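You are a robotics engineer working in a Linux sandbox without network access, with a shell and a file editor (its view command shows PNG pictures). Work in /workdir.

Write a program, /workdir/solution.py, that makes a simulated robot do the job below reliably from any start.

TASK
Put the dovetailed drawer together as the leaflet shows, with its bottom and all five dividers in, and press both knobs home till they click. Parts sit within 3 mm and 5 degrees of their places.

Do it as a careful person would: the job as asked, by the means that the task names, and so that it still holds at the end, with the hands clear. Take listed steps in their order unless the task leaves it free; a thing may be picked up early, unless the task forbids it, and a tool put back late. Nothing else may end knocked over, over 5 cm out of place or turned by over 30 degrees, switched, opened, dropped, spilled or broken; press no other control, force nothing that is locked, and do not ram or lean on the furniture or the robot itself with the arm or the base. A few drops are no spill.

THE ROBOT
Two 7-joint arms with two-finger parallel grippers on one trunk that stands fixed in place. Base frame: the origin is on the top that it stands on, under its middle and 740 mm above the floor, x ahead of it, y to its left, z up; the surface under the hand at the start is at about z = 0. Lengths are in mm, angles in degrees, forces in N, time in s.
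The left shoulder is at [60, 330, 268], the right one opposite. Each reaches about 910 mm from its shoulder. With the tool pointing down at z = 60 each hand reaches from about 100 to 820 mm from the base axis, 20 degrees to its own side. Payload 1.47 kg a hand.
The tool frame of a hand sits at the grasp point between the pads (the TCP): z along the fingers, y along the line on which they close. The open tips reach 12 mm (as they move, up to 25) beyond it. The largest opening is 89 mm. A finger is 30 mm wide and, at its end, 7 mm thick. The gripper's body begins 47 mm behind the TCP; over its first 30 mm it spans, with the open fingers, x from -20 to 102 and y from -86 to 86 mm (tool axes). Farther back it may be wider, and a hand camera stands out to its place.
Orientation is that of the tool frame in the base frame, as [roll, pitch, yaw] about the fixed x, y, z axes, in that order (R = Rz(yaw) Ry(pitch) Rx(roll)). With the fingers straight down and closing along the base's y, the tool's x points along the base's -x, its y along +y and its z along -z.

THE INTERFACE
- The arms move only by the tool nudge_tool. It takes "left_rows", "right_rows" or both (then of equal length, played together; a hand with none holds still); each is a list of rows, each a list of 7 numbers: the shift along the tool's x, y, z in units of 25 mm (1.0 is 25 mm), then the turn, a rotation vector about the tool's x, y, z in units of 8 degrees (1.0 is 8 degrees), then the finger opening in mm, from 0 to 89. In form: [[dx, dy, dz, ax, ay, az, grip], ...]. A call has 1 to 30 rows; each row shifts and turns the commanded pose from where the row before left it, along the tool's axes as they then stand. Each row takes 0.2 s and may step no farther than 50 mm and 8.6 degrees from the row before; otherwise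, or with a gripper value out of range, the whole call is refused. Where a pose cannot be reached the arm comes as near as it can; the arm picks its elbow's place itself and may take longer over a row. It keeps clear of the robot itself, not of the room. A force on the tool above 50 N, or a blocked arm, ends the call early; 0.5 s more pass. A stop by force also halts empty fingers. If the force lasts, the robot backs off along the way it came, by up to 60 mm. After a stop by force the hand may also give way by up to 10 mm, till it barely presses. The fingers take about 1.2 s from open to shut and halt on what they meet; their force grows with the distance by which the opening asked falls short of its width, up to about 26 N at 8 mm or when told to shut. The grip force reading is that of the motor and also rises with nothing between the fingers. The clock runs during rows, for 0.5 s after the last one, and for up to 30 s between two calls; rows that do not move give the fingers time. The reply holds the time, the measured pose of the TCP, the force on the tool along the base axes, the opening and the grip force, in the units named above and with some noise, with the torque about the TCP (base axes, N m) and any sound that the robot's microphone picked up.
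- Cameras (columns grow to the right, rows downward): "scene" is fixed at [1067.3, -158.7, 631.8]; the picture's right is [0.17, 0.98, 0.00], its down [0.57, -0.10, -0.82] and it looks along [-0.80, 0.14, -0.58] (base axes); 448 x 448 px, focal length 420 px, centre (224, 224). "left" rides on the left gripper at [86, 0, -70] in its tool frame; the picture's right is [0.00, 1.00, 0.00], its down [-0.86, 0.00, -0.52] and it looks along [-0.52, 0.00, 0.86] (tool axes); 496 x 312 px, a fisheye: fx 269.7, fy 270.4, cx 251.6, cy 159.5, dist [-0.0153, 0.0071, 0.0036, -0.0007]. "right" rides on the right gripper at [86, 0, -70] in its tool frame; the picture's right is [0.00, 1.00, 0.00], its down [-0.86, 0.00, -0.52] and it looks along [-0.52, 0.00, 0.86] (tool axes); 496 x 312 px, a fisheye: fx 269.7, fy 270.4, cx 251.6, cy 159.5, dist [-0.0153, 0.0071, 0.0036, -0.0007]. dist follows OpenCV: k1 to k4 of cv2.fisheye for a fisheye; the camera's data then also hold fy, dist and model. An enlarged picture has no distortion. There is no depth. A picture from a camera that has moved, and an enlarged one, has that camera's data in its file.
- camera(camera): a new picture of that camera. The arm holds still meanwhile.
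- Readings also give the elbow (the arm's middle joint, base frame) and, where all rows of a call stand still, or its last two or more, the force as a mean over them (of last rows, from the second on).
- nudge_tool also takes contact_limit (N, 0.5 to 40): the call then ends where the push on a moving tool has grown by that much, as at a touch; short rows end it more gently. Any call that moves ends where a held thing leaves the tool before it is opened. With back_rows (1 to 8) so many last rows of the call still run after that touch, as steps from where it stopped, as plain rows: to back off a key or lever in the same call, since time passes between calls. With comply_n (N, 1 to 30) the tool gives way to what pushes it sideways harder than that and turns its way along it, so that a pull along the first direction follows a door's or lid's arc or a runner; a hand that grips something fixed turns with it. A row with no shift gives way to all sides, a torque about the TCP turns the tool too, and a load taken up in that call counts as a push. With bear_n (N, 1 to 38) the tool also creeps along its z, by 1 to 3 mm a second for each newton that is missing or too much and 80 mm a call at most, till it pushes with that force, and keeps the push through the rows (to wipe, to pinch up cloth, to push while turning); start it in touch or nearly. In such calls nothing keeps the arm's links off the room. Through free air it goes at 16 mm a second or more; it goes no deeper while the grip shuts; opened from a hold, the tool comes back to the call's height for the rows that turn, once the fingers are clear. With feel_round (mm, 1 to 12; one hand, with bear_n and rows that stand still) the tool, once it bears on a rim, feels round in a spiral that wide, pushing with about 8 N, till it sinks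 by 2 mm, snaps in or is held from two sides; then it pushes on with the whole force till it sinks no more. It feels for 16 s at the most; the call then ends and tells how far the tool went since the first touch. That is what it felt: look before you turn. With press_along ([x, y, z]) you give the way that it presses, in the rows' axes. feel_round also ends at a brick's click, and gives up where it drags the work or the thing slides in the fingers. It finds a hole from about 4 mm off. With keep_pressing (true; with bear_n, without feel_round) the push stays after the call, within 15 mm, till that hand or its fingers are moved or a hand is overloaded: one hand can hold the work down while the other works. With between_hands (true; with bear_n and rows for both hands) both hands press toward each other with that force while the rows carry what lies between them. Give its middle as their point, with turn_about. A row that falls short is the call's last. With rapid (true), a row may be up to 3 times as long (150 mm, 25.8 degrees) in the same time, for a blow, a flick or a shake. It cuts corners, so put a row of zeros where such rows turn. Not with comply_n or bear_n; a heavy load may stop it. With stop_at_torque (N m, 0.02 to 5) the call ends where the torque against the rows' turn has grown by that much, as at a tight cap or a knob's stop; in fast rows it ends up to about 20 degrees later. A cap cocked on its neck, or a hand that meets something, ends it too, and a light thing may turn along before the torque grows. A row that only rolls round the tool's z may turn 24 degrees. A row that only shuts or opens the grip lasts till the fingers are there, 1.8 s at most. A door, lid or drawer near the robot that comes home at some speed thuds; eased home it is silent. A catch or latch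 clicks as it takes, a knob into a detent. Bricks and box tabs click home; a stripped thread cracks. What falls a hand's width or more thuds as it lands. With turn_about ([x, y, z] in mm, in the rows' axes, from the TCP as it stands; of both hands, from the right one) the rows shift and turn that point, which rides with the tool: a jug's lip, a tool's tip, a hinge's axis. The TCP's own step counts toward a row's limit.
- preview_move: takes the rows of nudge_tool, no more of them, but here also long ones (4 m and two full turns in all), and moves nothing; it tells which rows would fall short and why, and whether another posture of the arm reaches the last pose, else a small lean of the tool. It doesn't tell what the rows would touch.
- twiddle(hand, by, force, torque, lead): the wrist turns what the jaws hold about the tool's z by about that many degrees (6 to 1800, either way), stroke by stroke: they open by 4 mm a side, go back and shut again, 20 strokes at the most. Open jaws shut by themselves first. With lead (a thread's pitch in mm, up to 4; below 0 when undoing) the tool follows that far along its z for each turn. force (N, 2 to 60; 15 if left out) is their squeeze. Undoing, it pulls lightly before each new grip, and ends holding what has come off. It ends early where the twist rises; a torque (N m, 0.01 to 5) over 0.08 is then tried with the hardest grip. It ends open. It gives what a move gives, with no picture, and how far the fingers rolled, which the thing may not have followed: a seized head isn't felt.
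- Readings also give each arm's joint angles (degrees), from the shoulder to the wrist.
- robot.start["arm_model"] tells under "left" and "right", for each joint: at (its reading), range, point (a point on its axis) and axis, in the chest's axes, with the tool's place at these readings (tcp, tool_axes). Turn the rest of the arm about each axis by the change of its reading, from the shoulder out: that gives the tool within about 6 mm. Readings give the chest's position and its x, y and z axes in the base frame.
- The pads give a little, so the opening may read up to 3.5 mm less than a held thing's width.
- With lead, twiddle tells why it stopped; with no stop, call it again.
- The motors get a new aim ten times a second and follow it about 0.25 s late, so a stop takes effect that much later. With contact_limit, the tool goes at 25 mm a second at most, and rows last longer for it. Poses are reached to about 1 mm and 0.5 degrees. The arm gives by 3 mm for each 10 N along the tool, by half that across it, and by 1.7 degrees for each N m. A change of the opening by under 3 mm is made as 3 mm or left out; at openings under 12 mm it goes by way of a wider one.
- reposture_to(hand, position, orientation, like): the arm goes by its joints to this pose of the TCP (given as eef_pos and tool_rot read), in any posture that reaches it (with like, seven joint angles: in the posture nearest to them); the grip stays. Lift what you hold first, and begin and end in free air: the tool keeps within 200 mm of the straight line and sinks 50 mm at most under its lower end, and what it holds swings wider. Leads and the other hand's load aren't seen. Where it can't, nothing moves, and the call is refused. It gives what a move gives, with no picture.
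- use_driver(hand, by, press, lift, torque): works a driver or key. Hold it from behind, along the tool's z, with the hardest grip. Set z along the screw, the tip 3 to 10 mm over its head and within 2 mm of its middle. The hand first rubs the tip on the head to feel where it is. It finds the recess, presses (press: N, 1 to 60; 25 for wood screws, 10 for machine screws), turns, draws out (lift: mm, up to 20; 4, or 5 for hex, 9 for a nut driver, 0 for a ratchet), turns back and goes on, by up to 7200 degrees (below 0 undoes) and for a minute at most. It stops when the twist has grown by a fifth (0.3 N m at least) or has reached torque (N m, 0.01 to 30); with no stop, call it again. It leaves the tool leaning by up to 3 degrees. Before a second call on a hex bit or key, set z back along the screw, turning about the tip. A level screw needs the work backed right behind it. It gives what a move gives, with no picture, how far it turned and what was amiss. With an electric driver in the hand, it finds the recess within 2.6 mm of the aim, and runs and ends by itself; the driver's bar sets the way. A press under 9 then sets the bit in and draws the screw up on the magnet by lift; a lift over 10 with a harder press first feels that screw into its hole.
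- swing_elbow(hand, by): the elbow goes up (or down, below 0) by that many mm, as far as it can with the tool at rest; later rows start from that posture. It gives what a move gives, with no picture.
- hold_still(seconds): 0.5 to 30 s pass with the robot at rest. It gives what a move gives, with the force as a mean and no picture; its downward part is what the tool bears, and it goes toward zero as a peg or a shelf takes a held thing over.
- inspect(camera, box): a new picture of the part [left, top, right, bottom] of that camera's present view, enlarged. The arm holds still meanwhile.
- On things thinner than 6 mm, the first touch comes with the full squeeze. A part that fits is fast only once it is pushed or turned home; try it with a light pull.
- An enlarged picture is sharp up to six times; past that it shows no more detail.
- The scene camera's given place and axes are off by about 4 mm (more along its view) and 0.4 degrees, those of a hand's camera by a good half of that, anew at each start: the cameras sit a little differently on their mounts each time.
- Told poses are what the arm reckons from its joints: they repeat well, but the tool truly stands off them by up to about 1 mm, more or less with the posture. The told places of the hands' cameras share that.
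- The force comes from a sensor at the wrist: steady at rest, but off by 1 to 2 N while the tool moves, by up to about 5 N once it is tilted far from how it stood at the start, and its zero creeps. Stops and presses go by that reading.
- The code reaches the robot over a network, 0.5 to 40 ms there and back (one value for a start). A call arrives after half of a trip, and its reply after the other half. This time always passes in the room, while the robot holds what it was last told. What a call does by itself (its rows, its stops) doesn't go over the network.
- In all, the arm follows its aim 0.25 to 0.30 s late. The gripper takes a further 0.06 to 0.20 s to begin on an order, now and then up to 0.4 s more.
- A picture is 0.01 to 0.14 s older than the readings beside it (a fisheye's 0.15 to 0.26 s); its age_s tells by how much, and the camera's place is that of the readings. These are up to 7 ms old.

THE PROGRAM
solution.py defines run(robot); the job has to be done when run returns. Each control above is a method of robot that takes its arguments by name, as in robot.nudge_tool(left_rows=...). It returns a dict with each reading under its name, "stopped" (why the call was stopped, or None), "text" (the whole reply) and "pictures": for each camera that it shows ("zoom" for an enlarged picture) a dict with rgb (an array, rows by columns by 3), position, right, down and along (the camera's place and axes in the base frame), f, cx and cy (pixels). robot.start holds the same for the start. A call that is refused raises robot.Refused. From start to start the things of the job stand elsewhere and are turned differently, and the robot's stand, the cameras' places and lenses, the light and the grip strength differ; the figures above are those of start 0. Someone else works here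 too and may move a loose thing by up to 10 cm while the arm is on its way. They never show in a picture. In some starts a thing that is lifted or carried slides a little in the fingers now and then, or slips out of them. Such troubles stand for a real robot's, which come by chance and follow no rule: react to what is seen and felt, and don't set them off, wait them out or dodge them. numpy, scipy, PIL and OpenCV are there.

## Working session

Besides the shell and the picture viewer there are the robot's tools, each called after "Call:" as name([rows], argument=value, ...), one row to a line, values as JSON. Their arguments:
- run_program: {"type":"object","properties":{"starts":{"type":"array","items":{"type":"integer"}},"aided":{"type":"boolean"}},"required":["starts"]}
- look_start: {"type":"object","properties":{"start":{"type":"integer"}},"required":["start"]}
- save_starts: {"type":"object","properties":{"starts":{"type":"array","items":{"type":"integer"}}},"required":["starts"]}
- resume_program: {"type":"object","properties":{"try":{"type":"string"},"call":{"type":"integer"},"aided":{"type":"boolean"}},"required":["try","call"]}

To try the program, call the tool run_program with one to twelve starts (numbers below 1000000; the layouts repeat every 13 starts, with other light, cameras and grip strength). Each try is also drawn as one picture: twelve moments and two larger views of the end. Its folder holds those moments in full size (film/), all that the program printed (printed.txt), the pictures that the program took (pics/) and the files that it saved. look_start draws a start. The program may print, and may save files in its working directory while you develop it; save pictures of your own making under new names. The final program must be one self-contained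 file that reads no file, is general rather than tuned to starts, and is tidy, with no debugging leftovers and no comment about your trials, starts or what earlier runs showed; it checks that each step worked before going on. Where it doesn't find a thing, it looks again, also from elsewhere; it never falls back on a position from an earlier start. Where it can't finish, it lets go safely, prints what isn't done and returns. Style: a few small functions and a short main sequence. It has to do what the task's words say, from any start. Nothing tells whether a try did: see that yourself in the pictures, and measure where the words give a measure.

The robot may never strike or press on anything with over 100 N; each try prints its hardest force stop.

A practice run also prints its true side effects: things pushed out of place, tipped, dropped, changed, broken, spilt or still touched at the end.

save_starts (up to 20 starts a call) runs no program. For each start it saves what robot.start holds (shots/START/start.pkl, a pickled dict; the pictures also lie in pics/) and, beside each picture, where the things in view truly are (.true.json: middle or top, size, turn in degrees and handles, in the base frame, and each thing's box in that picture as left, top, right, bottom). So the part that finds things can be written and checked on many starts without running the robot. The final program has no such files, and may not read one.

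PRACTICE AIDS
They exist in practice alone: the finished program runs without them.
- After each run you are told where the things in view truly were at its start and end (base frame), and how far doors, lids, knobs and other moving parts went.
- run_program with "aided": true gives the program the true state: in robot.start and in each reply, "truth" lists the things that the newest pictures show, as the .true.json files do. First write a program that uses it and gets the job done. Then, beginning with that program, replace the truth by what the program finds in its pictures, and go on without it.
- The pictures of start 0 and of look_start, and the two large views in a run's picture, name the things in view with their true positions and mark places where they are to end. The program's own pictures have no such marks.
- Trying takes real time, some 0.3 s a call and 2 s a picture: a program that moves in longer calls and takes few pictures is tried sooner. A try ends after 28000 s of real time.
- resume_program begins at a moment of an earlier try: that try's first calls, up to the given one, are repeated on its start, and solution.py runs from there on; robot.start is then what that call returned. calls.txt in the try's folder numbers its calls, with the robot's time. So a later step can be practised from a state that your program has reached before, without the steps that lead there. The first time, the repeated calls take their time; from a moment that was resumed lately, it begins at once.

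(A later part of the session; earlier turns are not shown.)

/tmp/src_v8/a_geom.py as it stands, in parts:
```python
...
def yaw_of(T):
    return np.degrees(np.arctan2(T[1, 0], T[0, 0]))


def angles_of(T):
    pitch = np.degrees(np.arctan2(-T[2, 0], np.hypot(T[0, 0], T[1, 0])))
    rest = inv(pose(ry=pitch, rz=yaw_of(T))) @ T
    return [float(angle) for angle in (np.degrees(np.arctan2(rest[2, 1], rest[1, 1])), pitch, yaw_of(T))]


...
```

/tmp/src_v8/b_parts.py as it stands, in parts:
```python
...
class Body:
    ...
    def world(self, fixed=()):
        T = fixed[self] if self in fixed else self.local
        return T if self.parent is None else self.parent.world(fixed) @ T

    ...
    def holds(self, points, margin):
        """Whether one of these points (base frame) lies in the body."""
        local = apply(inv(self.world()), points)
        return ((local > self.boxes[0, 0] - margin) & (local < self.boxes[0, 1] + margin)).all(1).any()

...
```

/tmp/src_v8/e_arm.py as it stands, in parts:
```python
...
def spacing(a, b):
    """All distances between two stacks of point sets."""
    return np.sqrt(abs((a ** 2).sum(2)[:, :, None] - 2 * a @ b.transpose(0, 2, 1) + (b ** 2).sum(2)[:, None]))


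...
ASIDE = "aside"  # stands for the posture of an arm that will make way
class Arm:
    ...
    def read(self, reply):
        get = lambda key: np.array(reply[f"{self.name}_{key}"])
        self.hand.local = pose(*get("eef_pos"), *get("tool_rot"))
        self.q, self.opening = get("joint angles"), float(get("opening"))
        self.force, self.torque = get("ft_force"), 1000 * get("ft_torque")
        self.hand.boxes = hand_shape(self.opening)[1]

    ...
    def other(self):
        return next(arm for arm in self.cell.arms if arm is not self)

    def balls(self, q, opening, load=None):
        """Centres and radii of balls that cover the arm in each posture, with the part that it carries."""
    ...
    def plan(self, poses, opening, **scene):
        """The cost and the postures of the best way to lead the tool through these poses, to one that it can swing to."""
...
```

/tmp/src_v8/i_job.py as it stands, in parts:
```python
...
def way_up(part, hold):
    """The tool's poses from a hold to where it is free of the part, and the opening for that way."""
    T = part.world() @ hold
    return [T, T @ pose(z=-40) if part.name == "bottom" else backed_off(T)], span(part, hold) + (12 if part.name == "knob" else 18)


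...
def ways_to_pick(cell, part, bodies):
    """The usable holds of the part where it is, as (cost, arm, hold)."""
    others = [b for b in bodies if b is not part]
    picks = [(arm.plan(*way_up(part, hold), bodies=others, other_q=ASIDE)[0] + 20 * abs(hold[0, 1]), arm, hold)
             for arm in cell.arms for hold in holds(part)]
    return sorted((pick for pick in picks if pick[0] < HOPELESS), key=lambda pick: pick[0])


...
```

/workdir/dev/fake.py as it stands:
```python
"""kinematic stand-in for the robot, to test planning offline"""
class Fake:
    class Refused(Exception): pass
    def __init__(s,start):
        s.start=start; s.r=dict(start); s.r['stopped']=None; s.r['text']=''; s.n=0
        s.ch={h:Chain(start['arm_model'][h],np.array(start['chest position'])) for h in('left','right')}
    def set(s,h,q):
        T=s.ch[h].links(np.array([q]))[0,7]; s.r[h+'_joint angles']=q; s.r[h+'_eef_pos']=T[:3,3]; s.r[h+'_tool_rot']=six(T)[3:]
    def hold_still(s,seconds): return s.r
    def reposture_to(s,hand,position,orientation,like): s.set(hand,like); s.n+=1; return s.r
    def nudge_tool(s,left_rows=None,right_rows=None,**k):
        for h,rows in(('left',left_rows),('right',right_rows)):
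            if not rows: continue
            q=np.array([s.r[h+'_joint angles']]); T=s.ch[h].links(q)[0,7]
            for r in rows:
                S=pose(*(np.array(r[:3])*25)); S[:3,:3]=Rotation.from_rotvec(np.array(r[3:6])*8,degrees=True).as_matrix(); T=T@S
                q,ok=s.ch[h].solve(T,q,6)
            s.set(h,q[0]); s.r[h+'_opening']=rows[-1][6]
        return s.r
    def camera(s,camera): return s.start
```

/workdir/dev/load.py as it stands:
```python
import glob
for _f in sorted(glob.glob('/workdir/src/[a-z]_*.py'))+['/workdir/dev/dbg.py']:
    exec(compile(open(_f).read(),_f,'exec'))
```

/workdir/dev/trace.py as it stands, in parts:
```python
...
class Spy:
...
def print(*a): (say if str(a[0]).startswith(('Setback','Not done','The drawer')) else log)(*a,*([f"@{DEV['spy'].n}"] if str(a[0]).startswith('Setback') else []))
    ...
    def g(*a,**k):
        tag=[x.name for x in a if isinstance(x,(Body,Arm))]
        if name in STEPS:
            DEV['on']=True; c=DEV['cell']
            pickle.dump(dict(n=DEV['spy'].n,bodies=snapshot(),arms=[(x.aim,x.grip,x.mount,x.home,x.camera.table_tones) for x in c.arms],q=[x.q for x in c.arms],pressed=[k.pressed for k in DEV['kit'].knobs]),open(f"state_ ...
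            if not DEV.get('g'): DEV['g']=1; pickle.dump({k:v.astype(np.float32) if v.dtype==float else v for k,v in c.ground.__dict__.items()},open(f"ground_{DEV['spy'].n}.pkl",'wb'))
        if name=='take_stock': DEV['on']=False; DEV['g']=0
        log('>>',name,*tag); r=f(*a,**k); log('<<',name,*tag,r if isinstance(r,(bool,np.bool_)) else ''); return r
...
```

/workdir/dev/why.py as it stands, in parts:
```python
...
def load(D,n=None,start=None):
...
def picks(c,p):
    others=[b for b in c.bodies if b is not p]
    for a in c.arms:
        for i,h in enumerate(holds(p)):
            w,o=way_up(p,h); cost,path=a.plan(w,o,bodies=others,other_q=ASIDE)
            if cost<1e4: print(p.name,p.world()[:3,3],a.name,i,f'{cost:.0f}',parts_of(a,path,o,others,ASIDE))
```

View /workdir/runs/038_start91/film.png

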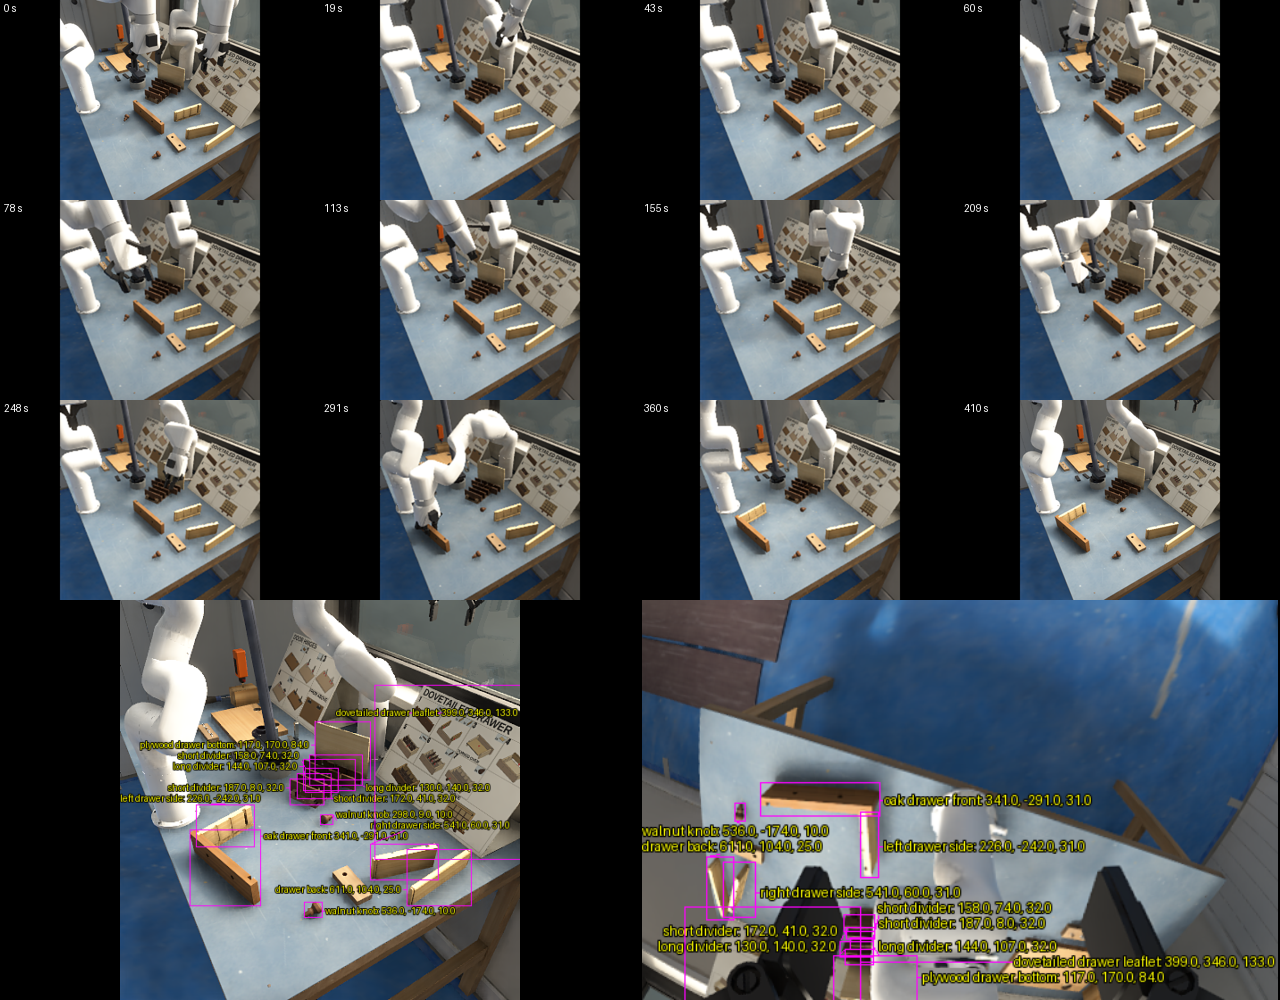

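```bash
cd /workdir && cat dev/why.py | head -40; ls runs/038_start91 | head -30; ls runs | grep -E "start(13|26|39|52|65|78|91)$"; awk '$1<110' runs/038_start91/log.txt | grep -E "repos|REFUSED|Setback" | cut -c1-200 | head -70
```

```text
"""why.py start: loads the last state of a smoke run; helpers to break down plan costs"""
import os,sys,glob,pickle; os.environ['OPENBLAS_NUM_THREADS']='1'
exec(open('/workdir/dev/load.py').read()); exec(open('/workdir/dev/fake.py').read())
np.set_printoptions(precision=0,suppress=True,linewidth=200)
def load(D,n=None,start=None):
    c=Cell(Fake(pickle.load(open((start or D)+'/start.pkl','rb')))); k=Kit(); c.parts=k.parts
    num=lambda f:int(f.split('_')[-1][:-4])
    f=f'{D}/state_{n}.pkl' if n else max(glob.glob(D+'/state_*.pkl'),key=os.path.getmtime); S=pickle.load(open(f,'rb'))
    B=k.parts+[k.drawer]+[x for a in c.arms for x in(a.hand,a.camera,a.witness)]
    for b,(T,p,pv,bx) in zip(B,S['bodies']): b.local,b.parent,b.pivot=T,None if p is None else B[p],pv
    for a,s in zip(c.arms,S['arms']): a.aim,a.grip,a.mount,a.home,a.camera.table_tones=s; a.q=a.chain.solve(a.aim,a.home[None])[0][0]
    g=max([g for g in glob.glob(D+'/ground_*.pkl') if num(g)<=num(f)] or [D+'/ground.pkl'],key=os.path.getmtime)
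    c.ground.__dict__.update({k:v.astype(float) if v.dtype==np.float32 else v for k,v in pickle.load(open(g,'rb')).items()})
    for a,q in zip(c.arms,S.get('q',())): a.q=q
    c.choose_homes()
    return c,k
def parts_of(a,q,opening,bodies,other_q):
    return f'things/self/ground {a.clashes(q,opening,bodies=bodies,other_q=other_q,swung=False).max(1)} swung {a.clashes(q[-1:],opening,bodies=bodies,other_q=other_q)[1]} strain {a.chain.strain(q).max():.0f} q {q[0]}'
def picks(c,p):
    others=[b for b in c.bodies if b is not p]
    for a in c.arms:
        for i,h in enumerate(holds(p)):
            w,o=way_up(p,h); cost,path=a.plan(w,o,bodies=others,other_q=ASIDE)
            if cost<1e4: print(p.name,p.world()[:3,3],a.name,i,f'{cost:.0f}',parts_of(a,path,o,others,ASIDE))
calls.txt
film
film.png
fits.pkl
ground_121.pkl
log.txt
pics
printed.txt
solution.py
start.pkl
state_121.pkl
state_185.pkl
state_250.pkl
views.pkl
013_start13
014_start26
015_start26
016_start26
017_start26
018_start26
027_start39
029_start52
030_start52
033_start65
035_start78
038_start91
7 6s    repos r n0 limNone pos [ 383.9 -198.6  401.5] rot [178.6  -0.4 119.7] F [ 0.  -0.1  0. ] M [0.0, 0.01, 0.0] o 88.8 q [ 32 -24  -7 112  -2  91 -95]   
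8 8s    repos r n0 limNone pos [ 364.1 -273.3  456.8] rot [178.9  -2.   59.8] F [0.  0.1 0. ] M [-0.03, 0.0, 0.0] o 88.8 q [ 17 -28  -4 106  -1 100 -47]   
9 10s    repos r n0 limNone pos [ 318.1 -330.1  504.8] rot [179.9  -3.1   0. ] F [ 0.1  0.1 -0.1] M [-0.01, 0.02, 0.0] o 88.8 q [  0 -33   0 100   0 110   0]   
10 12s    repos l n0 limNone pos [380.9 249.6 441.3] rot [-164.1  -21.6 -130.8] F [ 0.2 -0.3  0.1] M [0.03, 0.03, -0.01] o 88.8 q [ -11  -26    3  110   28  100 -132]   
11 13s    repos l n0 limNone pos [327.  237.6 344.5] rot [-180.   -31.3  -85.5] F [-0.2 -0.3  0.4] M [0.07, -0.01, 0.02] o 88.8 q [ -38  -47   18  137   43   99 -109]   
14 17s    repos l n0 limNone pos [277.5 194.8 331.2] rot [156.1  -1.9 -35.2] F [-0.2 -0.4  0.2] M [0.06, -0.03, 0.0] o 88.8 q [-22 -44  20 134  33 103 -41]   
15 19s    repos l n0 limNone pos [227.  173.3 326.9] rot [-179.5   21.    15. ] F [-0.3 -0.2  0.3] M [0.03, -0.05, -0.01] o 88.8 q [-13 -43  26 131  25 109  23]   
16 21s    repos l n0 limNone pos [182.9 166.7 331.7] rot [-155.9   -2.2   66. ] F [ 0.  -0.2  0. ] M [0.02, 0.0, -0.02] o 88.8 q [  0 -41  30 128  17 113  90]   
17 23s    repos l n0 limNone pos [147.9 167.1 344.2] rot [-179.9  -31.   118.4] F [ 0.   0.  -0.1] M [0.01, 0.01, -0.01] o 88.8 q [ 11 -40  35 124   8 118 154]   
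20 26s    repos l n0 limNone pos [218.9 306.8 345.7] rot [179.9 -31.2 172. ] F [-0.2 -0.3  0.6] M [0.03, -0.07, -0.03] o 88.8 q [-39 -43  31 128   7 120 153]   
21 28s    repos l n0 limNone pos [155.9 426.2 345. ] rot [ 180.   -31.3 -135. ] F [ 0.  -0.6  0.2] M [0.09, -0.01, -0.02] o 88.8 q [-88 -47  27 131   6 121 153]   
24 31s    repos l n0 limNone pos [264.6 465.1 327.8] rot [-174.6   -9.8  142.2] F [-0.1 -0.2  0. ] M [0.02, -0.02, -0.01] o 88.8 q [-51 -40  16 133   2  94 104]   
25 32s    repos l n0 limNone pos [410.8 393.9 329.6] rot [172.7 -10.7  63.6] F [-0.4  0.4  0.1] M [-0.04, -0.04, -0.01] o 88.8 q [-16 -34   6 134  -1  67  53]   
26 34s    repos l n0 limNone pos [494.2 209.2 344.8] rot [-180.   -30.9  -15.3] F [-0.3  0.4 -0.3] M [-0.05, -0.05, -0.01] o 88.8 q [ 20 -28  -4 136  -4  41   3]   
29 37s    repos l n0 limNone pos [498.8  20.3 343.5] rot [179.9 -30.7 -35.1] F [-0.5  0.1 -0.4] M [-0.04, -0.09, 0.02] o 88.8 q [ 31 -11   4 121   2  39  -1]   
32 40s    repos l n0 limNone pos [306.2  29.  344.4] rot [179.8 -31.5 -50.3] F [0.  0.1 0. ] M [0.0, 0.01, 0.01] o 88.8 q [ 50 -42   1 146   1  45   0]   
35 43s    repos l n0 limNone pos [317.9 329.8 505.3] rot [-179.9   -3.1   -0.1] F [-0.3  0.   0.3] M [0.01, -0.02, 0.0] o 88.8 q [  0 -33   0 100   0 110   0]   
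36 45s    repos r n0 limNone pos [ 317.  -386.2  425.6] rot [-171.8  -12.7   23.7] F [-0.1  0.  -0.1] M [0.0, 0.0, 0.01] o 88.8 q [-12 -42  -8 121   9  96 -42]   
37 47s    repos r n0 limNone pos [ 304.2 -426.7  345.2] rot [180.  -31.4  45.6] F [-0.6 -0.3 -0.4] M [0.03, -0.07, 0.0] o 88.8 q [-24 -50 -16 142  19  82 -83]   
40 50s    repos r n0 limNone pos [ 234.1 -413.8  332.9] rot [178.9 -24.4  92.8] F [-0.1 -0.1 -0.4] M [0.03, 0.0, 0.0] o 88.8 q [ -18  -47  -19  137    7  101 -122]   
41 52s    repos r n0 limNone pos [ 156.8 -425.9  345.2] rot [179.8 -30.9 135. ] F [ 0.  -0.1 -0.5] M [0.06, 0.03, 0.01] o 88.8 q [  -8  -45  -23  131   -5  120 -158]   
44 55s    repos r n0 limNone pos [ 218.8 -306.6  346.8] rot [ 179.9  -30.9 -171.6] F [ 0.5 -0.6  0.1] M [0.06, 0.06, -0.05] o 88.8 q [  51  -42  -29  128   -7  119 -156]   
45 57s    repos r n0 limNone pos [ 147.  -166.8  345.7] rot [-180.   -31.2 -118.1] F [0.8 0.1 0.1] M [0.01, 0.1, -0.04] o 88.8 q [ 109  -38  -33  124   -8  118 -157]   
48 60s    repos r n0 limNone pos [ 177.6 -159.8  339.9] rot [-161.8   -4.6  170.3] F [ 0.6 -0.1  0. ] M [0.02, 0.09, -0.03] o 88.8 q [ 87 -40 -19 128 -10 108 -98]   
49 62s    repos r n0 limNone pos [ 215.  -158.1  339.8] rot [179.3  12.  101.7] F [0.2 0.3 0.3] M [-0.04, 0.05, 0.0] o 88.8 q [ 71 -42  -8 133 -13  99 -38]   
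50 64s    repos r n0 limNone pos [ 256.5 -164.2  342.8] rot [161.9  -5.7  33.9] F [-0.1  0.1  0.1] M [-0.02, 0.01, 0.02] o 88.8 q [ 54 -44   3 136 -17  90  23]   
51 66s    repos r n0 limNone pos [ 299.  -179.3  345.7] rot [-179.9  -31.3  -34.6] F [ 0.  -0.2  0.3] M [0.04, 0.03, 0.02] o 88.8 q [ 34 -47  16 141 -20  80  83]   
54 69s    repos r n0 limNone pos [306.2 -97.9 337.4] rot [180.  -24.5  10.4] F [-0.3  0.   0.3] M [-0.01, -0.01, 0.01] o 88.8 q [ 44 -44   7 143 -12  62  43]   
55 71s    repos r n0 limNone pos [306.8 -28.9 345.1] rot [179.7 -31.1  51.1] F [-0.5 -0.3  0.1] M [0.03, -0.05, 0.0] o 88.8 q [ 56 -42  -4 145  -5  45   4]   
58 74s    repos r n0 limNone pos [500.6 -21.4 345.7] rot [179.9 -31.   35.3] F [-0.5 -0.2  0.1] M [0.02, -0.05, 0.0] o 88.8 q [ 35 -11   0 121   0  38   0]   
61 78s    repos r n0 limNone pos [ 495.4 -209.4  345.4] rot [179.8 -31.2  15.6] F [-0.4 -0.2  0.1] M [0.03, -0.04, 0.02] o 88.8 q [ 17 -28  -1 136  -1  40   1]   
64 81s    repos r n0 limNone pos [ 494.  -394.9  345.7] rot [-179.8  -31.3   -8.6] F [-0.3 -0.2  0.2] M [0.01, 0.0, 0.03] o 88.8 q [  2 -31  -9 138  -8  41   6]   
67 85s    repos r n0 limNone pos [ 318.7 -328.8  505.6] rot [179.7  -3.3  -0.1] F [0.3 0.1 0. ] M [-0.01, 0.07, -0.01] o 88.8 q [  0 -33   0 100   0 110   0]   
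69 102s    repos r n0 limNone pos [326.4 -66.4 347.8] rot [-163.8  -25.3   68.9] F [-0.2 -0.3  0. ] M [0.04, 0.01, -0.02] o 0.0 q [ 32 -30  -3 131  28  72 -51]   
70 104s    repos r n0 limNone pos [187.4   6.3 156. ] rot [-180.   -38.1  113.2] F [ 0.  -0.5 -0.2] M [0.07, 0.03, -0.02] o 0.0 q [  64  -26   -6  162   57   34 -102]   
75 113s    repos r n0 limNone pos [327.  -67.5 347.1] rot [-163.7  -25.4   68.6] F [-0.1 -0.2 -0.2] M [0.04, 0.0, 0.0] o 0.0 q [ 32 -30  -3 131  29  72 -51]   
76 114s    repos r n0 limNone pos [ 318.  -330.3  505.3] rot [-179.7   -3.1   -0.1] F [ 0.4  0.  -0.1] M [0.0, 0.06, 0.01] o 0.0 q [  0 -33   0 100   0 110   0]   
78 118s    repos l n0 limNone pos [323.7 -92.9 199.6] rot [179.8  -8.1 -81.5] F [0.1 0.2 0. ] M [-0.03, 0.02, 0.0] o 0.0 q [ 49   2   8 121   4  49 -27]   
83 132s    repos l n0 limNone pos [317.9 330.1 505.2] rot [179.7  -3.3   0.1] F [-0.2  0.5 -0.1] M [-0.08, -0.02, 0.0] o 0.0 q [  0 -33   0 100   0 110   0]   
85 135s    repos r n0 limNone pos [ 545.2 -166.7  417.3] rot [179.4  -5.4   1.7] F [ 0.2  0.2 -0.1] M [-0.03, 0.03, -0.01] o 0.0 q [18  5  2 81 -2 89 18]   
86 137s    repos r n0 limNone pos [604.3 103.6 195.5] rot [179.8  -8.    5.3] F [ 0.2  0.  -0.4] M [0.01, 0.04, 0.01] o 0.0 q [39 44  1 60 -6 69 37]   
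91 147s    repos r n0 limNone pos [ 544.7 -165.1  419.7] rot [178.8  -5.7   1.8] F [0.3 0.1 0.2] M [-0.01, 0.07, 0.0] o 0.0 q [23  5 -3 80 -3 89 18]   
92 150s    repos r n0 limNone pos [ 317.9 -330.2  505.1] rot [179.9  -3.    0.2] F [0.4 0.  0. ] M [0.0, 0.06, 0.01] o 0.0 q [  0 -33   0 100   0 110   0]   
94 152s    repos l n0 limNone pos [400.3 258.2 420.1] rot [178.9  -0.8 -62.9] F [ 0.1 -0.1  0. ] M [0.03, 0.01, 0.01] o 0.0 q [ 12 -22  -1 107   1  96 -51]   
95 154s    repos l n0 limNone pos [433.3 168.  315. ] rot [ 176.7   -3.5 -124.9] F [-0.2  0.1  0. ] M [-0.03, -0.02, 0.01] o 0.0 q [  24  -11   -2  113    2   81 -103]   
96 155s    repos l n0 limNone pos [415.4  82.8 199.6] rot [-179.9   -8.5  173.9] F [-0.1 -0.1 -0.3] M [0.02, 0.0, 0.0] o 0.0 q [  31    0    2  120    4   67 -155]   
102 160s    repos l n0 limNone pos [456.4  75.3 199. ] rot [ 177.9   -1.8 -128.7] F [-0.3  0.  -0.1] M [-0.01, -0.03, 0.01] o 0.0 q [ 30   4   2 117   2  62 -97]   
103 162s    repos l n0 limNone pos [495.1  69.2 199.2] rot [-178.    -1.8  -71.9] F [-0.3 -0.4  0.1] M [0.06, -0.04, 0.02] o 0.0 q [ 31   7   0 114   0  56 -41]   
104 164s    repos l n0 limNone pos [533.8  61.8 199.3] rot [180.   -7.9 -15.2] F [ 0.  -0.1  0. ] M [0.02, 0.01, 0.01] o 0.0 q [ 34  10  -4 111  -2  51  16]   
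109 197s    repos l n0 limNone pos [317.8 330.6 504.8] rot [-179.9   -3.2    0.2] F [ 0.1 -0.3 -0.1] M [0.06, 0.02, 0.01] o 0.0 q [  0 -33   0 100   0 110   0]   
```

View /workdir/start0/pics/000_scene.png

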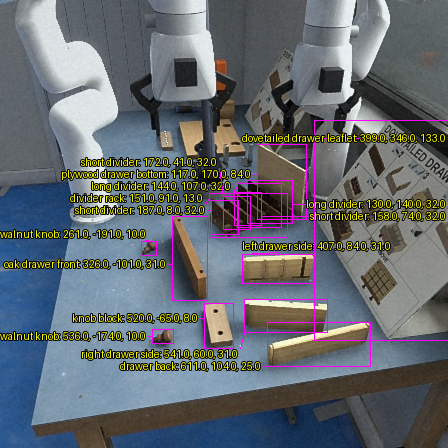

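```bash
cd /workdir && cat > dev/gm.py <<'EOF'
"""gm.py RUN...: draws table / wall / height maps"""
import sys,glob,pickle,numpy as np,cv2
out=[]
for D in sys.argv[1:]:
    f=min(glob.glob(f'/workdir/runs/{D}/ground*.pkl'),key=lambda f:(len(f),f)); g=pickle.load(open(f,'rb'))
    im=np.zeros((*g['height'].shape,3),np.uint8)
    im[...,0]=(g['walls']>0)*200; im[...,1]=g['table']*160; im[...,2]=g['height']/280*255
    im=cv2.resize(im[::-1,::-1],None,fx=2.5,fy=2.5,interpolation=cv2.INTER_NEAREST)
    P=lambda x,y:(int((159-(y+800)/10)*2.5),int((119-(x+300)/10)*2.5))
    for p in((0,0),(60,330),(60,-330)): cv2.circle(im,P(*p),6,(255,255,255),1)
    for y in(-600,600): cv2.line(im,P(-300,y),P(900,y),(255,255,255),1)
    cv2.putText(im,D+f' L{int(D.split("start")[1])%13}',(5,15),0,0.5,(255,255,255),1); out.append(im)
while len(out)%4: out.append(out[0]*0)
cv2.imwrite('/workdir/pics/m.png',np.vstack([np.hstack(out[i:i+4]) for i in range(0,len(out),4)]))
EOF
python3 dev/gm.py 029_start52 033_start65 035_start78 038_start91 038_start82 038_start83 038_start84 038_start85 038_start86 038_start87 038_start88 038_start89 038_start90 038_start92 038_start93 035_start81
```

```text
(no output)
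```

View /workdir/pics/m.png

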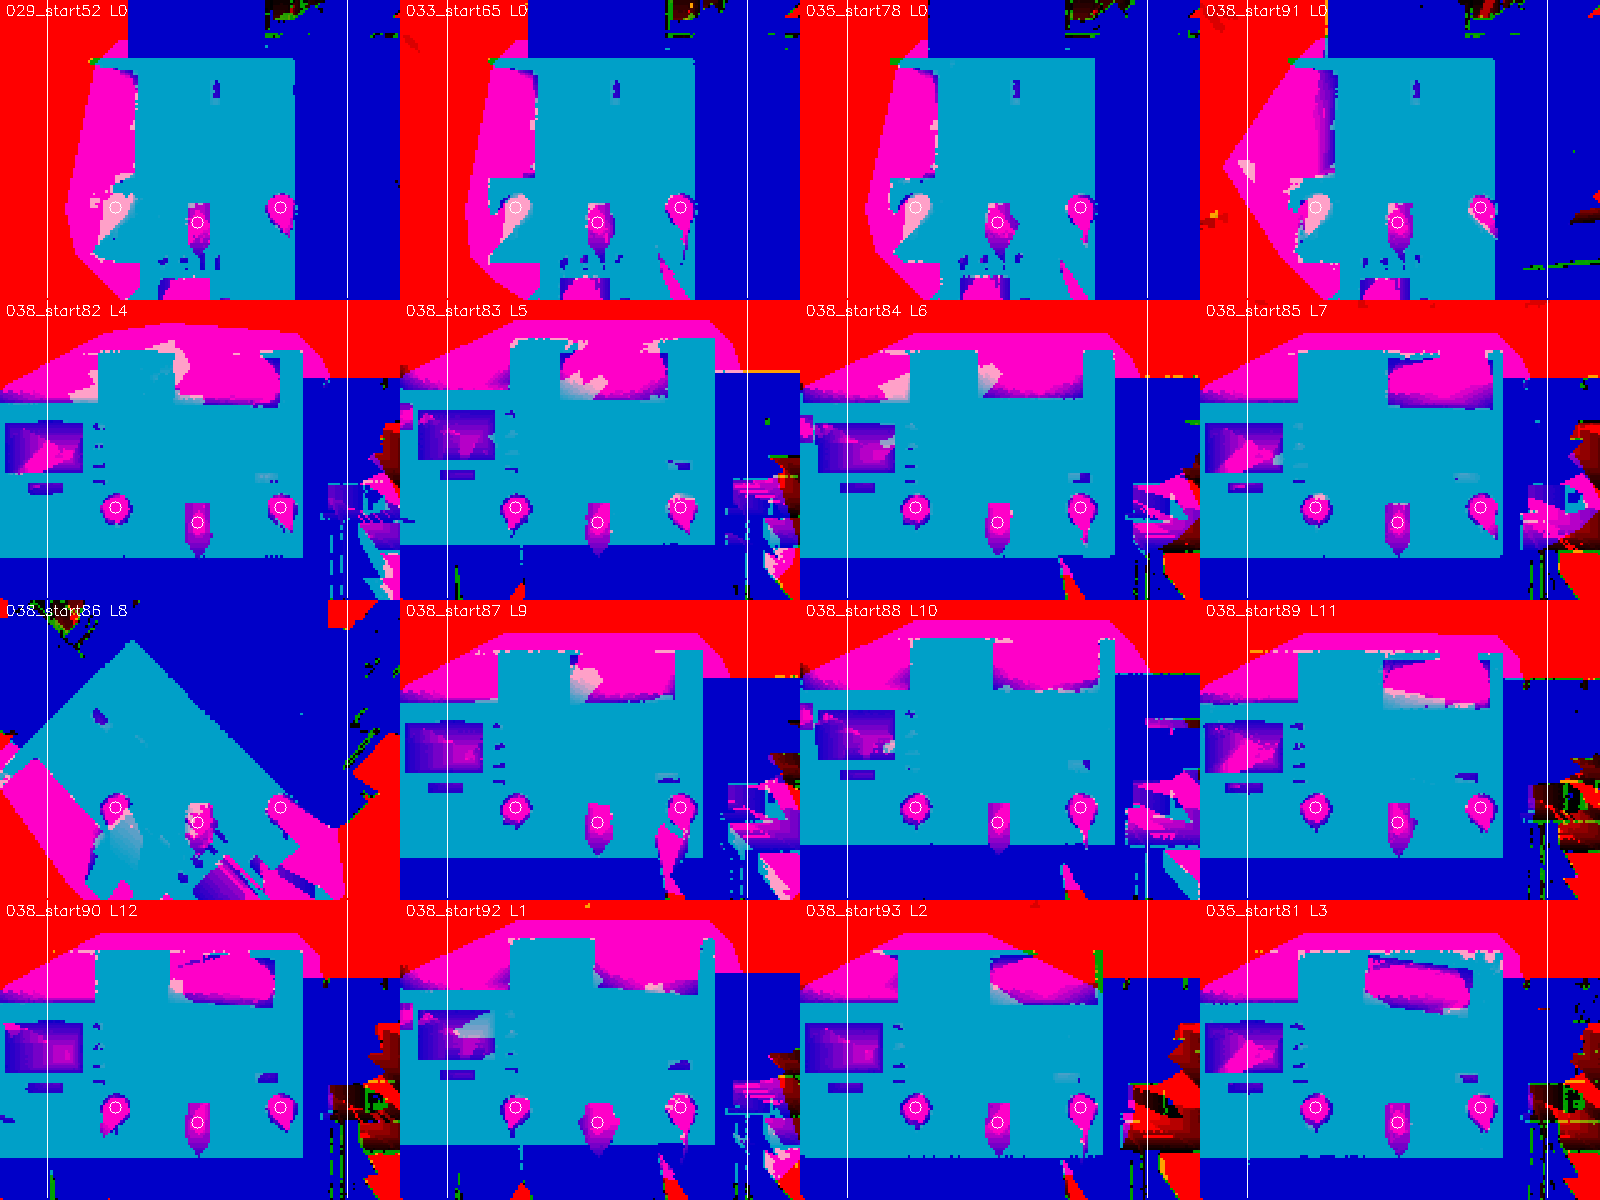

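```bash
cd /workdir && for s in 85; do grep -E ">>|Setback|REFUSED|GOFAIL|LOCATE" runs/038_start$s/log.txt | cut -c1-200 | awk '$1>440' | head -90; done; ls runs/038_start85
```

```text
450 571s >> drop_in back
450 571s >> pick left back
472 596s Setback: the back has slipped out of the left hand. @472
472 596s >> stand_clear
475 603s >> take_stock
556 734s LOCATE drawer [320.5  25.7] 0.88 ['d 0.88 340', 'd 0.88 340', 'd 0.34 -98', 'd 0.88 339']
567 766s LOCATE rack [252.9 226.6] 0.97 ['r 0.97 395', 'r 0.97 394', 'r 0.97 391', 'r 0.97 391']
577 785s LOCATE back [326.4  20. ] 0.0 ['b 0.00 -76', 'b 0.00 -77', 'b 0.00 -23', 'b 0.00 -23']
583 788s LOCATE back [316.  -86.1] 0.26 ['b 0.26 -58', 'b 0.18 -82', 'b 0.39 -18', 'b 0.39 -18']
589 793s LOCATE back [ 325.6 -269.7] 0.21 ['b 0.21 -120', 'b 0.13 -144', 'b 0.20 -124', 'b 0.20 -124']
596 800s LOCATE back [295.3 468.2] 0.15 ['b 0.15 -149', 'b 0.13 -163', 'b 0.11 -169', 'b 0.11 -169']
603 839s LOCATE knob [ 270.9 -162. ] 0.93 ['k 0.93 113', 'k 0.93 112', 'k 0.93 112', 'k 0.92 111', 'k 0.92 111']
612 851s LOCATE knob [153.  553.1] 0.38 ['k 0.38 -15', 'k 0.37 -16', 'k 0.38 -17', 'k 0.38 -15']
623 869s LOCATE knob [ 176.7 -229.1] 0.36 ['k 0.36 -20', 'k 0.36 -20', 'k 0.35 -21', 'k 0.36 -20']
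632 881s LOCATE knob [134.6 672.3] 0.38 ['k 0.38 -15', 'k 0.36 -21', 'k 0.34 -24', 'k 0.37 -17']
643 899s LOCATE knob [  61.4 -277.2] 0.34 ['k 0.34 -25', 'k 0.32 -29', 'k 0.27 -43', 'k 0.36 -21']
652 911s LOCATE knob [ 111.4 -349. ] 0.28 ['k 0.28 -40', 'k 0.25 -41', 'k 0.19 -60', 'k 0.22 -54']
656 924s LOCATE knob [  37.9 -209.2] 0.61 ['k 0.61 89', 'k 0.61 88', 'k 0.60 86', 'k 0.60 87', 'k 0.60 85', 'k 0.60 86', 'k 0.60 88', 'k 0.59 80', 'k 0.60 86', 'k 0.60 84', 'k 0.60 87', 'k 0.61 90', '
663 950s LOCATE back [ 319.8 -282.8] 0.72 ['b 0.72 142', 'b 0.71 137', 'b 0.70 134', 'b 0.71 136', 'b 0.39 -33', 'b 0.57 65', 'b 0.61 85', 'b 0.55 53', 'b 0.71 135', 'b 0.72 140', 'b 0.40 -24', 'b 0.6
671 983s LOCATE knob [153.  553.1] 0.39 ['k 0.39 -15', 'k 0.38 -17', 'k 0.36 -20', 'k 0.38 -16']
682 999s LOCATE knob [  37.9 -209.2] 0.93 ['k 0.93 112', 'k 0.93 111', 'k 0.92 110', 'k 0.92 110']
682 999s >> drop_in back
682 999s >> pick left back
705 1035s Setback: the back does not come up. @705
705 1035s >> stand_clear
706 1037s Setback: the back has slipped out of the left hand. @706
706 1037s >> stand_clear
711 1048s >> take_stock
791 1167s LOCATE drawer [320.4  25.7] 0.86 ['d 0.86 320', 'd 0.85 312', 'd 0.33 -108', 'd 0.85 316']
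802 1196s LOCATE rack [252.9 226.5] 0.97 ['r 0.97 397', 'r 0.97 395', 'r 0.98 398', 'r 0.98 398']
811 1210s LOCATE back [ 329.7 -269.4] 0.19 ['b 0.19 -131', 'b 0.18 -135', 'b 0.18 -134', 'b 0.18 -134']
819 1219s LOCATE back [326.4  19.1] 0.36 ['b 0.36 -20', 'b 0.00 -116', 'b 0.39 -13', 'b 0.39 -13']
830 1233s LOCATE back [330.8 -85.9] 0.23 ['b 0.23 -67', 'b 0.14 -92', 'b 0.40 -16', 'b 0.40 -16']
840 1245s LOCATE back [ 314.6 -290. ] 0.11 ['b 0.11 -181', 'b 0.12 -175', 'b 0.12 -175']
849 1255s LOCATE back [295.3 468.5] 0.16 ['b 0.16 -146', 'b 0.13 -164', 'b 0.15 -152', 'b 0.15 -152']
859 1266s LOCATE back [296.5  53. ] 0.0 ['b 0.00 0', 'b 0.22 -71', 'b 0.00 0', 'b 0.00 0']
868 1310s LOCATE knob [ 270.7 -161.9] 0.92 ['k 0.92 112', 'k 0.92 111', 'k 0.92 111', 'k 0.92 111', 'k 0.92 111']
877 1322s LOCATE knob [153.  553.5] 0.38 ['k 0.38 -14', 'k 0.39 -15', 'k 0.37 -16', 'k 0.36 -18']
886 1334s LOCATE knob [  38.  -208.8] 0.95 ['k 0.95 115', 'k 0.95 114', 'k 0.93 109', 'k 0.94 113']
896 1356s LOCATE back [ 318.6 -283.8] 0.71 ['b 0.71 119', 'b 0.69 113', 'b 0.69 110', 'b 0.69 111', 'b 0.66 94', 'b 0.68 105', 'b 0.57 57', 'b 0.68 108', 'b 0.70 118', 'b 0.70 116', 'b 0.63 80', 'b 0.
896 1356s >> drop_in back
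896 1356s >> pick left back
917 1384s >> hand_over left
917 1384s >> meeting left
998 1473s >> drop_in long divider
998 1473s >> pick right long divider
1104 1584s >> drop_in long divider
1104 1584s >> pick right long divider
1209 1693s >> drop_in short divider
1209 1693s >> pick right short divider
1308 1801s >> drop_in short divider
1308 1801s >> pick right short divider
1332 1826s REFUSED reposture_to it found no way there; nothing moved [-36.8 -26.1  -0.2  66.8   2.8  72.8  -0.9] [ -3.6 -19.2  -0.4  33.6   5.6  35.6  -1.9] left [72.2 22.5  4.4 93.9 -1.7 63.7 -8.1]
1333 1827s REFUSED reposture_to it found no way there; nothing moved [-38.3 -27.2   1.   70.4   0.4  74.8  -0.6] [-20.  -23.   -0.1  51.8   2.5  55.1  -1. ] left [72.2 22.5  4.4 93.9 -1.7 63.6 -8.1]
1333 1827s REFUSED reposture_to it found no way there; nothing moved [-45.8 -24.9   3.9  78.    4.3  82.9  -0.4] [-20.  -23.   -0.1  51.8   2.5  55.1  -1. ] left [72.2 22.5  4.4 93.9 -1.7 63.6 -8.1]
1416 1918s >> drop_in short divider
1416 1918s Setback: no arm can bring the short divider to its place. @1416
calls.txt
film
film.png
fits.pkl
ground_125.pkl
ground_682.pkl
ground_896.pkl
log.txt
pics
printed.txt
solution.py
start.pkl
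state_1104.pkl
state_1209.pkl
state_125.pkl
state_1308.pkl
state_1416.pkl
state_159.pkl
state_233.pkl
state_308.pkl
state_450.pkl
state_682.pkl
state_896.pkl
state_998.pkl
views.pkl
```

```bash
cd /workdir && python3 - <<'EOF'
exec(open('/workdir/dev/why.py').read())
c,k=load('/workdir/runs/038_start85')
p=[d for d in k.dividers if d.parent is not k.drawer][0]
print(p.name,p.world()[:3,3],yaw_of(p.world()))
picks(c,p)
print([ (round(cst),a.name) for cst,a,h in ways_to_pick(c,p,[b for b in c.bodies if b is not p])])
for a in c.arms: print(a.homes)
EOF
```

```text
short divider [164. 234.  12.] -94.88040829656254
short divider [164. 234.  12.] right 0 307 things/self/ground [  0. 307.   0.] swung [0.] strain 0 q [ 80.  32.  -1. 103.   1.  46.  -6.]
short divider [164. 234.  12.] right 1 307 things/self/ground [  0. 305.   0.] swung [0.] strain 19 q [  35.   48.   55.  100.  -46.   58. -157.]
[]
[[ -70.  -33.    0.  100.    0.  110.    0.]
 [ -45.  -33.    0.  100.    0.  110.    0.]
 [ -20.  -33.    0.  100.    0.  110.    0.]
 [   0.  -33.    0.  100.    0.  110.    0.]
 [   0.  -20.    0.   35.    0.   35.    0.]
 [ -60.  -20.    0.   35.    0.   35.    0.]
 [-120.  -20.    0.   35.    0.   35.    0.]
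 [-165.  -20.    0.   35.    0.   35.    0.]]
[[ -20.  -33.    0.  100.    0.  110.    0.]
 [   0.  -33.    0.  100.    0.  110.    0.]
 [   0.  -20.    0.   35.    0.   35.    0.]
 [ -60.  -20.    0.   35.    0.   35.    0.]
 [-120.  -20.    0.   35.    0.   35.    0.]
 [-165.  -20.    0.   35.    0.   35.    0.]]
```

```bash
cd /workdir && python3 - <<'EOF'
exec(open('/workdir/dev/why.py').read())
c,k=load('/workdir/runs/038_start85')
p=[d for d in k.dividers if d.parent is not k.drawer][0]
a=c.arms[1]; others=[b for b in c.bodies if b is not p]
for h in holds(p)[:2]:
    w,o=way_up(p,h); cost,path=a.plan(w,o,bodies=others,other_q=ASIDE); print(cost,o,w[0][:3,3],angles_of(w[0]))
    C,R=a.balls(path,o)
    for home in a.other.homes:
        T,S=a.other.balls(home[None],89); n=len(a.tubes); S=S.copy(); S[3:]+=9
        d=spacing(C,T[:,:n])-S[:n]-R[:,None]
        i,j,m=np.unravel_index(np.argmin(d),d.shape)
        print(home,round(d.min()),'step',i,'mine',j,C[i,j],R[j],'theirs',m,T[0,m],S[m])
EOF
grep -E ">> pick|repos r" runs/035_start72/log.txt | tail -40 | cut -c1-190
```

```text
307.2751479527517 23 [164. 234.  59.] [180.0, 7.016709298534875e-15, 85.11959170343746]
[-70. -33.   0. 100.   0. 110.   0.] -54 step 1 mine 23 [164. 234. 359.] 48.0 theirs 8 [108. 249. 360.] 63.0
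[-45. -33.   0. 100.   0. 110.   0.] -46 step 2 mine 45 [149. 236. 251.] 42.0 theirs 6 [112. 278. 268.] 63.0
[-20. -33.   0. 100.   0. 110.   0.] -34 step 2 mine 45 [149. 236. 251.] 42.0 theirs 6 [ 85. 261. 268.] 63.0
[  0. -33.   0. 100.   0. 110.   0.] -12 step 2 mine 45 [149. 236. 251.] 42.0 theirs 6 [ 60. 257. 268.] 63.0
[  0. -20.   0.  35.   0.  35.   0.] -12 step 2 mine 45 [149. 236. 251.] 42.0 theirs 6 [ 60. 257. 268.] 63.0
[-60. -20.   0.  35.   0.  35.   0.] -45 step 0 mine 23 [164. 234. 316.] 48.0 theirs 7 [114. 277. 320.] 63.0
[-120.  -20.    0.   35.    0.   35.    0.] -28 step 3 mine 23 [164. 234. 446.] 48.0 theirs 11 [100. 261. 487.] 61.0
[-165.  -20.    0.   35.    0.   35.    0.] -19 step 3 mine 23 [164. 234. 446.] 48.0 theirs 11 [137. 309. 487.] 61.0
306.56207817874076 23 [164. 234.  59.] [-180.0, 7.016709298534875e-15, -94.88040829656255]
[-70. -33.   0. 100.   0. 110.   0.] -53 step 1 mine 23 [164. 234. 359.] 48.0 theirs 8 [108. 249. 360.] 63.0
[-45. -33.   0. 100.   0. 110.   0.] -46 step 2 mine 61 [149. 236. 251.] 42.0 theirs 6 [112. 278. 268.] 63.0
[-20. -33.   0. 100.   0. 110.   0.] -34 step 2 mine 61 [149. 236. 251.] 42.0 theirs 6 [ 85. 261. 268.] 63.0
[  0. -33.   0. 100.   0. 110.   0.] -12 step 2 mine 61 [149. 236. 251.] 42.0 theirs 6 [ 60. 257. 268.] 63.0
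[  0. -20.   0.  35.   0.  35.   0.] -12 step 2 mine 61 [149. 236. 251.] 42.0 theirs 6 [ 60. 257. 268.] 63.0
[-60. -20.   0.  35.   0.  35.   0.] -45 step 0 mine 23 [164. 234. 316.] 48.0 theirs 7 [114. 277. 320.] 63.0
[-120.  -20.    0.   35.    0.   35.    0.] -28 step 3 mine 23 [164. 234. 446.] 48.0 theirs 11 [100. 261. 487.] 61.0
[-165.  -20.    0.   35.    0.   35.    0.] -19 step 3 mine 23 [164. 234. 446.] 48.0 theirs 11 [137. 309. 487.] 61.0
872 1333s    repos r n0 limNone pos [319.6  95.9 210.4] rot [-179.8   -0.2  132.5] F [ 0.7  0.3 -0.6] M [-0.07, 0.11, -0.04] o 4.7 q [ 57   6   1 112   0  62 -74]   
873 1335s    repos r n0 limNone pos [307.1 -53.3 188.4] rot [-179.7    0.1 -179.2] F [ 0.3  1.  -0.5] M [-0.15, 0.08, -0.03] o 4.7 q [  53  -16   -4  140   -2   56 -131]   
951 1415s >> pick right short divider
955 1422s    repos r n0 limNone pos [299.6  90.8 206.3] rot [-180.     0.3  133. ] F [ 0.2  0.8 -0.2] M [-0.11, 0.05, -0.03] o 22.6 q [ 54   4   7 116  -1  60 -72]   
956 1424s    repos r n0 limNone pos [236.6 230.2 189.6] rot [-180.     0.2   84.9] F [ 0.3  0.6 -0.3] M [-0.08, 0.07, -0.03] o 22.6 q [ 74  24  -1  91   0  65 -13]   
972 1438s    repos r n0 limNone pos [288.  145.9 199.6] rot [-179.5    0.6   27. ] F [ 0.5  0.4 -0.2] M [-0.06, 0.11, -0.03] o 4.7 q [ 64  12   0 106   1  62  37]   
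973 1439s    repos r n0 limNone pos [316.8  56.6 200.6] rot [180.    0.4 -31.1] F [0.5 0.4 0. ] M [-0.07, 0.1, -0.03] o 4.7 q [ 62   1  -5 121   1  59  87]   
974 1441s    repos r n0 limNone pos [325.1 -32.9 189.5] rot [180.   -0.3 -88.9] F [0.4 0.9 0. ] M [-0.13, 0.09, -0.03] o 4.7 q [ 48 -11   1 135   0  56 137]   
1050 1520s >> pick right short divider
1053 1525s    repos r n0 limNone pos [340.6  60.4 217.3] rot [-179.8    0.7  -31. ] F [ 0.1  0.7 -0.3] M [-0.13, 0.05, -0.04] o 22.6 q [ 49   3   5 116   0  62  85]   
1054 1527s    repos r n0 limNone pos [341.9 150.7 230.6] rot [-179.7    0.4   26.7] F [ 0.3  0.9 -0.1] M [-0.13, 0.06, -0.03] o 22.6 q [58 17  2 95  0 68 33]   
1055 1529s    repos r n0 limNone pos [320.3 233.6 228.7] rot [180.    0.   85.1] F [0.4 1.  0. ] M [-0.14, 0.08, -0.03] o 22.6 q [ 65  30   1  75   0  74 -20]   
1074 1548s    repos r n0 limNone pos [ 488.3 -151.8  415.8] rot [179.2  -1.3  32.4] F [ 0.4  0.9 -0.5] M [-0.13, 0.09, -0.03] o 4.7 q [ 24  -2  -1  88  -1  92 -10]   
1075 1549s    repos r n0 limNone pos [ 302.2 -417.4  505.2] rot [-179.9   -3.1  -20. ] F [ 0.2  0.7 -0.2] M [-0.1, 0.07, -0.04] o 4.7 q [-20 -33   0 100   0 110   0]   
1077 1554s    repos r n0 limNone pos [ 435.9 -249.2  362. ] rot [-178.7   -0.8  -54.6] F [ 0.1  0.6 -0.3] M [-0.08, 0.05, -0.04] o 4.7 q [ 10 -19   2 114   0  83  66]   
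1078 1556s    repos r n0 limNone pos [368.5 -30.7 189.8] rot [179.9  -0.2 -89.1] F [ 0.2  0.8 -0.4] M [-0.12, 0.06, -0.03] o 4.7 q [ 39  -5   5 129   0  56 133]   
1156 1640s >> pick right short divider
1160 1647s    repos r n0 limNone pos [300.4 121.3 163. ] rot [167.8  -2.1   8.9] F [ 0.5  0.7 -0.7] M [-0.13, 0.07, -0.05] o 22.6 q [ 33  22  38 103 -22  71  70]   
1161 1649s    repos r n0 limNone pos [284.5 236.1 228.6] rot [180.    0.   85.3] F [ 0.6  0.8 -0.3] M [-0.11, 0.12, -0.03] o 22.6 q [ 25  48  71  77 -45  85   7]   
1184 1670s    repos r n0 limNone pos [424.2  45.4 260.4] rot [164.3   1.7  64.5] F [ 0.5  0.9 -0.8] M [-0.13, 0.07, -0.08] o 4.7 q [ 26   8  29 104 -21  69  -3]   
1185 1672s    repos r n0 limNone pos [277.7 -32.2 188.9] rot [179.9  -0.2  91.1] F [ 0.6  1.1 -0.8] M [-0.16, 0.11, -0.03] o 4.7 q [ 42 -17  11 141   4  56 -41]   
1265 1753s >> pick left knob
1267 1759s    repos r n0 limNone pos [243.  -77.8 377.8] rot [-171.9   -2.6   92.5] F [ 0.9  1.1 -0.6] M [-0.17, 0.17, 0.01] o 16.8 q [ 41 -28   5 118  10  94 -47]   
1268 1761s    repos r n0 limNone pos [ 302.4 -418.7  505. ] rot [-179.8   -2.8  -20.2] F [ 0.5  0.9 -0.9] M [-0.15, 0.09, -0.04] o 16.8 q [-20 -33   0 100   0 110   0]   
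1289 1792s    repos r n0 limNone pos [ 450.  -246.3  351. ] rot [155.1  15.6  67.4] F [ 0.4  0.9 -1.5] M [-0.22, -0.02, -0.09] o 0.0 q [ 17 -23   9 124 -26  73 -39]   
1290 1794s    repos r n0 limNone pos [260.   33.7 160. ] rot [ 180.    36.8 -169.3] F [ 0.3  0.6 -0.7] M [-0.08, -0.01, -0.07] o 0.0 q [ 54 -13  18 150 -53  36 -77]   
1308 1805s    repos r n0 limNone pos [358.9 -55.  227.7] rot [152.3  15.9 113.8] F [ 0.2  1.1 -1.1] M [-0.16, -0.04, -0.11] o 0.0 q [ 45 -24   8 147 -35  43 -42]   
1309 1806s    repos r n0 limNone pos [ 399.8 -153.1  280.6] rot [162.4 -15.4  52.5] F [ 0.7  0.9 -0.9] M [-0.15, 0.05, -0.08] o 0.0 q [ 38 -34  -5 146 -19  50  -6]   
1310 1808s    repos r n0 limNone pos [ 400.5 -128.9  239.4] rot [178.1 -15.4   5.7] F [ 0.2  0.8 -0.8] M [-0.14, 0.01, -0.06] o 0.0 q [ 35 -24  -1 142 -12  50  36]   
1311 1810s    repos r n0 limNone pos [ 396.8 -104.7  193.6] rot [-176.3   -6.3  -40.3] F [ 0.5  1.  -1. ] M [-0.16, 0.07, -0.04] o 0.0 q [ 34 -14   2 138  -6  50  80]   
1312 1811s    repos r n0 limNone pos [ 375.  -117.   172.4] rot [-179.9    0.1  -89.4] F [ 0.4  1.  -1. ] M [-0.17, 0.08, -0.02] o 0.0 q [ 32 -13   2 140   1  52 123]   
1328 1839s >> pick left knob
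1330 1848s    repos r n0 limNone pos [ 418.1 -290.6  346.8] rot [-178.2   -0.6  -54.7] F [ 0.8  1.2 -0.9] M [-0.19, 0.13, -0.04] o 0.0 q [  5 -24   1 122   1  81  60]   
1331 1850s    repos r n0 limNone pos [ 302.4 -419.   504.8] rot [180.   -3.3 -19.9] F [ 0.7  1.  -1. ] M [-0.18, 0.11, -0.05] o 0.0 q [-20 -33   0 100   0 110   0]   
1363 1890s >> pick left knob
1389 1927s    repos r n0 limNone pos [408.6  80.4 243.1] rot [-179.9   21.7   15.2] F [ 0.8  1.5 -0.8] M [-0.22, 0.17, 0.04] o 0.0 q [43 30  3 72  9 96 30]   
1408 1940s    repos r n0 limNone pos [352.8 -13.  243.2] rot [171.4   6.8 -38.7] F [ 1.1  1.7 -0.8] M [-0.23, 0.17, 0.0] o 0.0 q [ 43   0   2 114   6  76  81]   
1409 1941s    repos r n0 limNone pos [ 278.  -126.6  174.3] rot [180.    0.  -90.1] F [ 1.1  1.4 -0.8] M [-0.22, 0.17, -0.03] o 0.0 q [ 37 -31   6 155   4  56 130]   
1429 1977s    repos r n0 limNone pos [ 366.6 -263.4  345.1] rot [-178.2   -0.1  -54. ] F [ 0.9  1.5 -0.9] M [-0.24, 0.14, -0.03] o 0.0 q [  6 -33   4 128   3  84  63]   
1430 1979s    repos r n0 limNone pos [ 302.1 -418.2  505. ] rot [-180.    -3.3  -20.1] F [ 0.7  1.7 -0.7] M [-0.26, 0.12, -0.04] o 0.0 q [-20 -33   0 100   0 110   0]   
```

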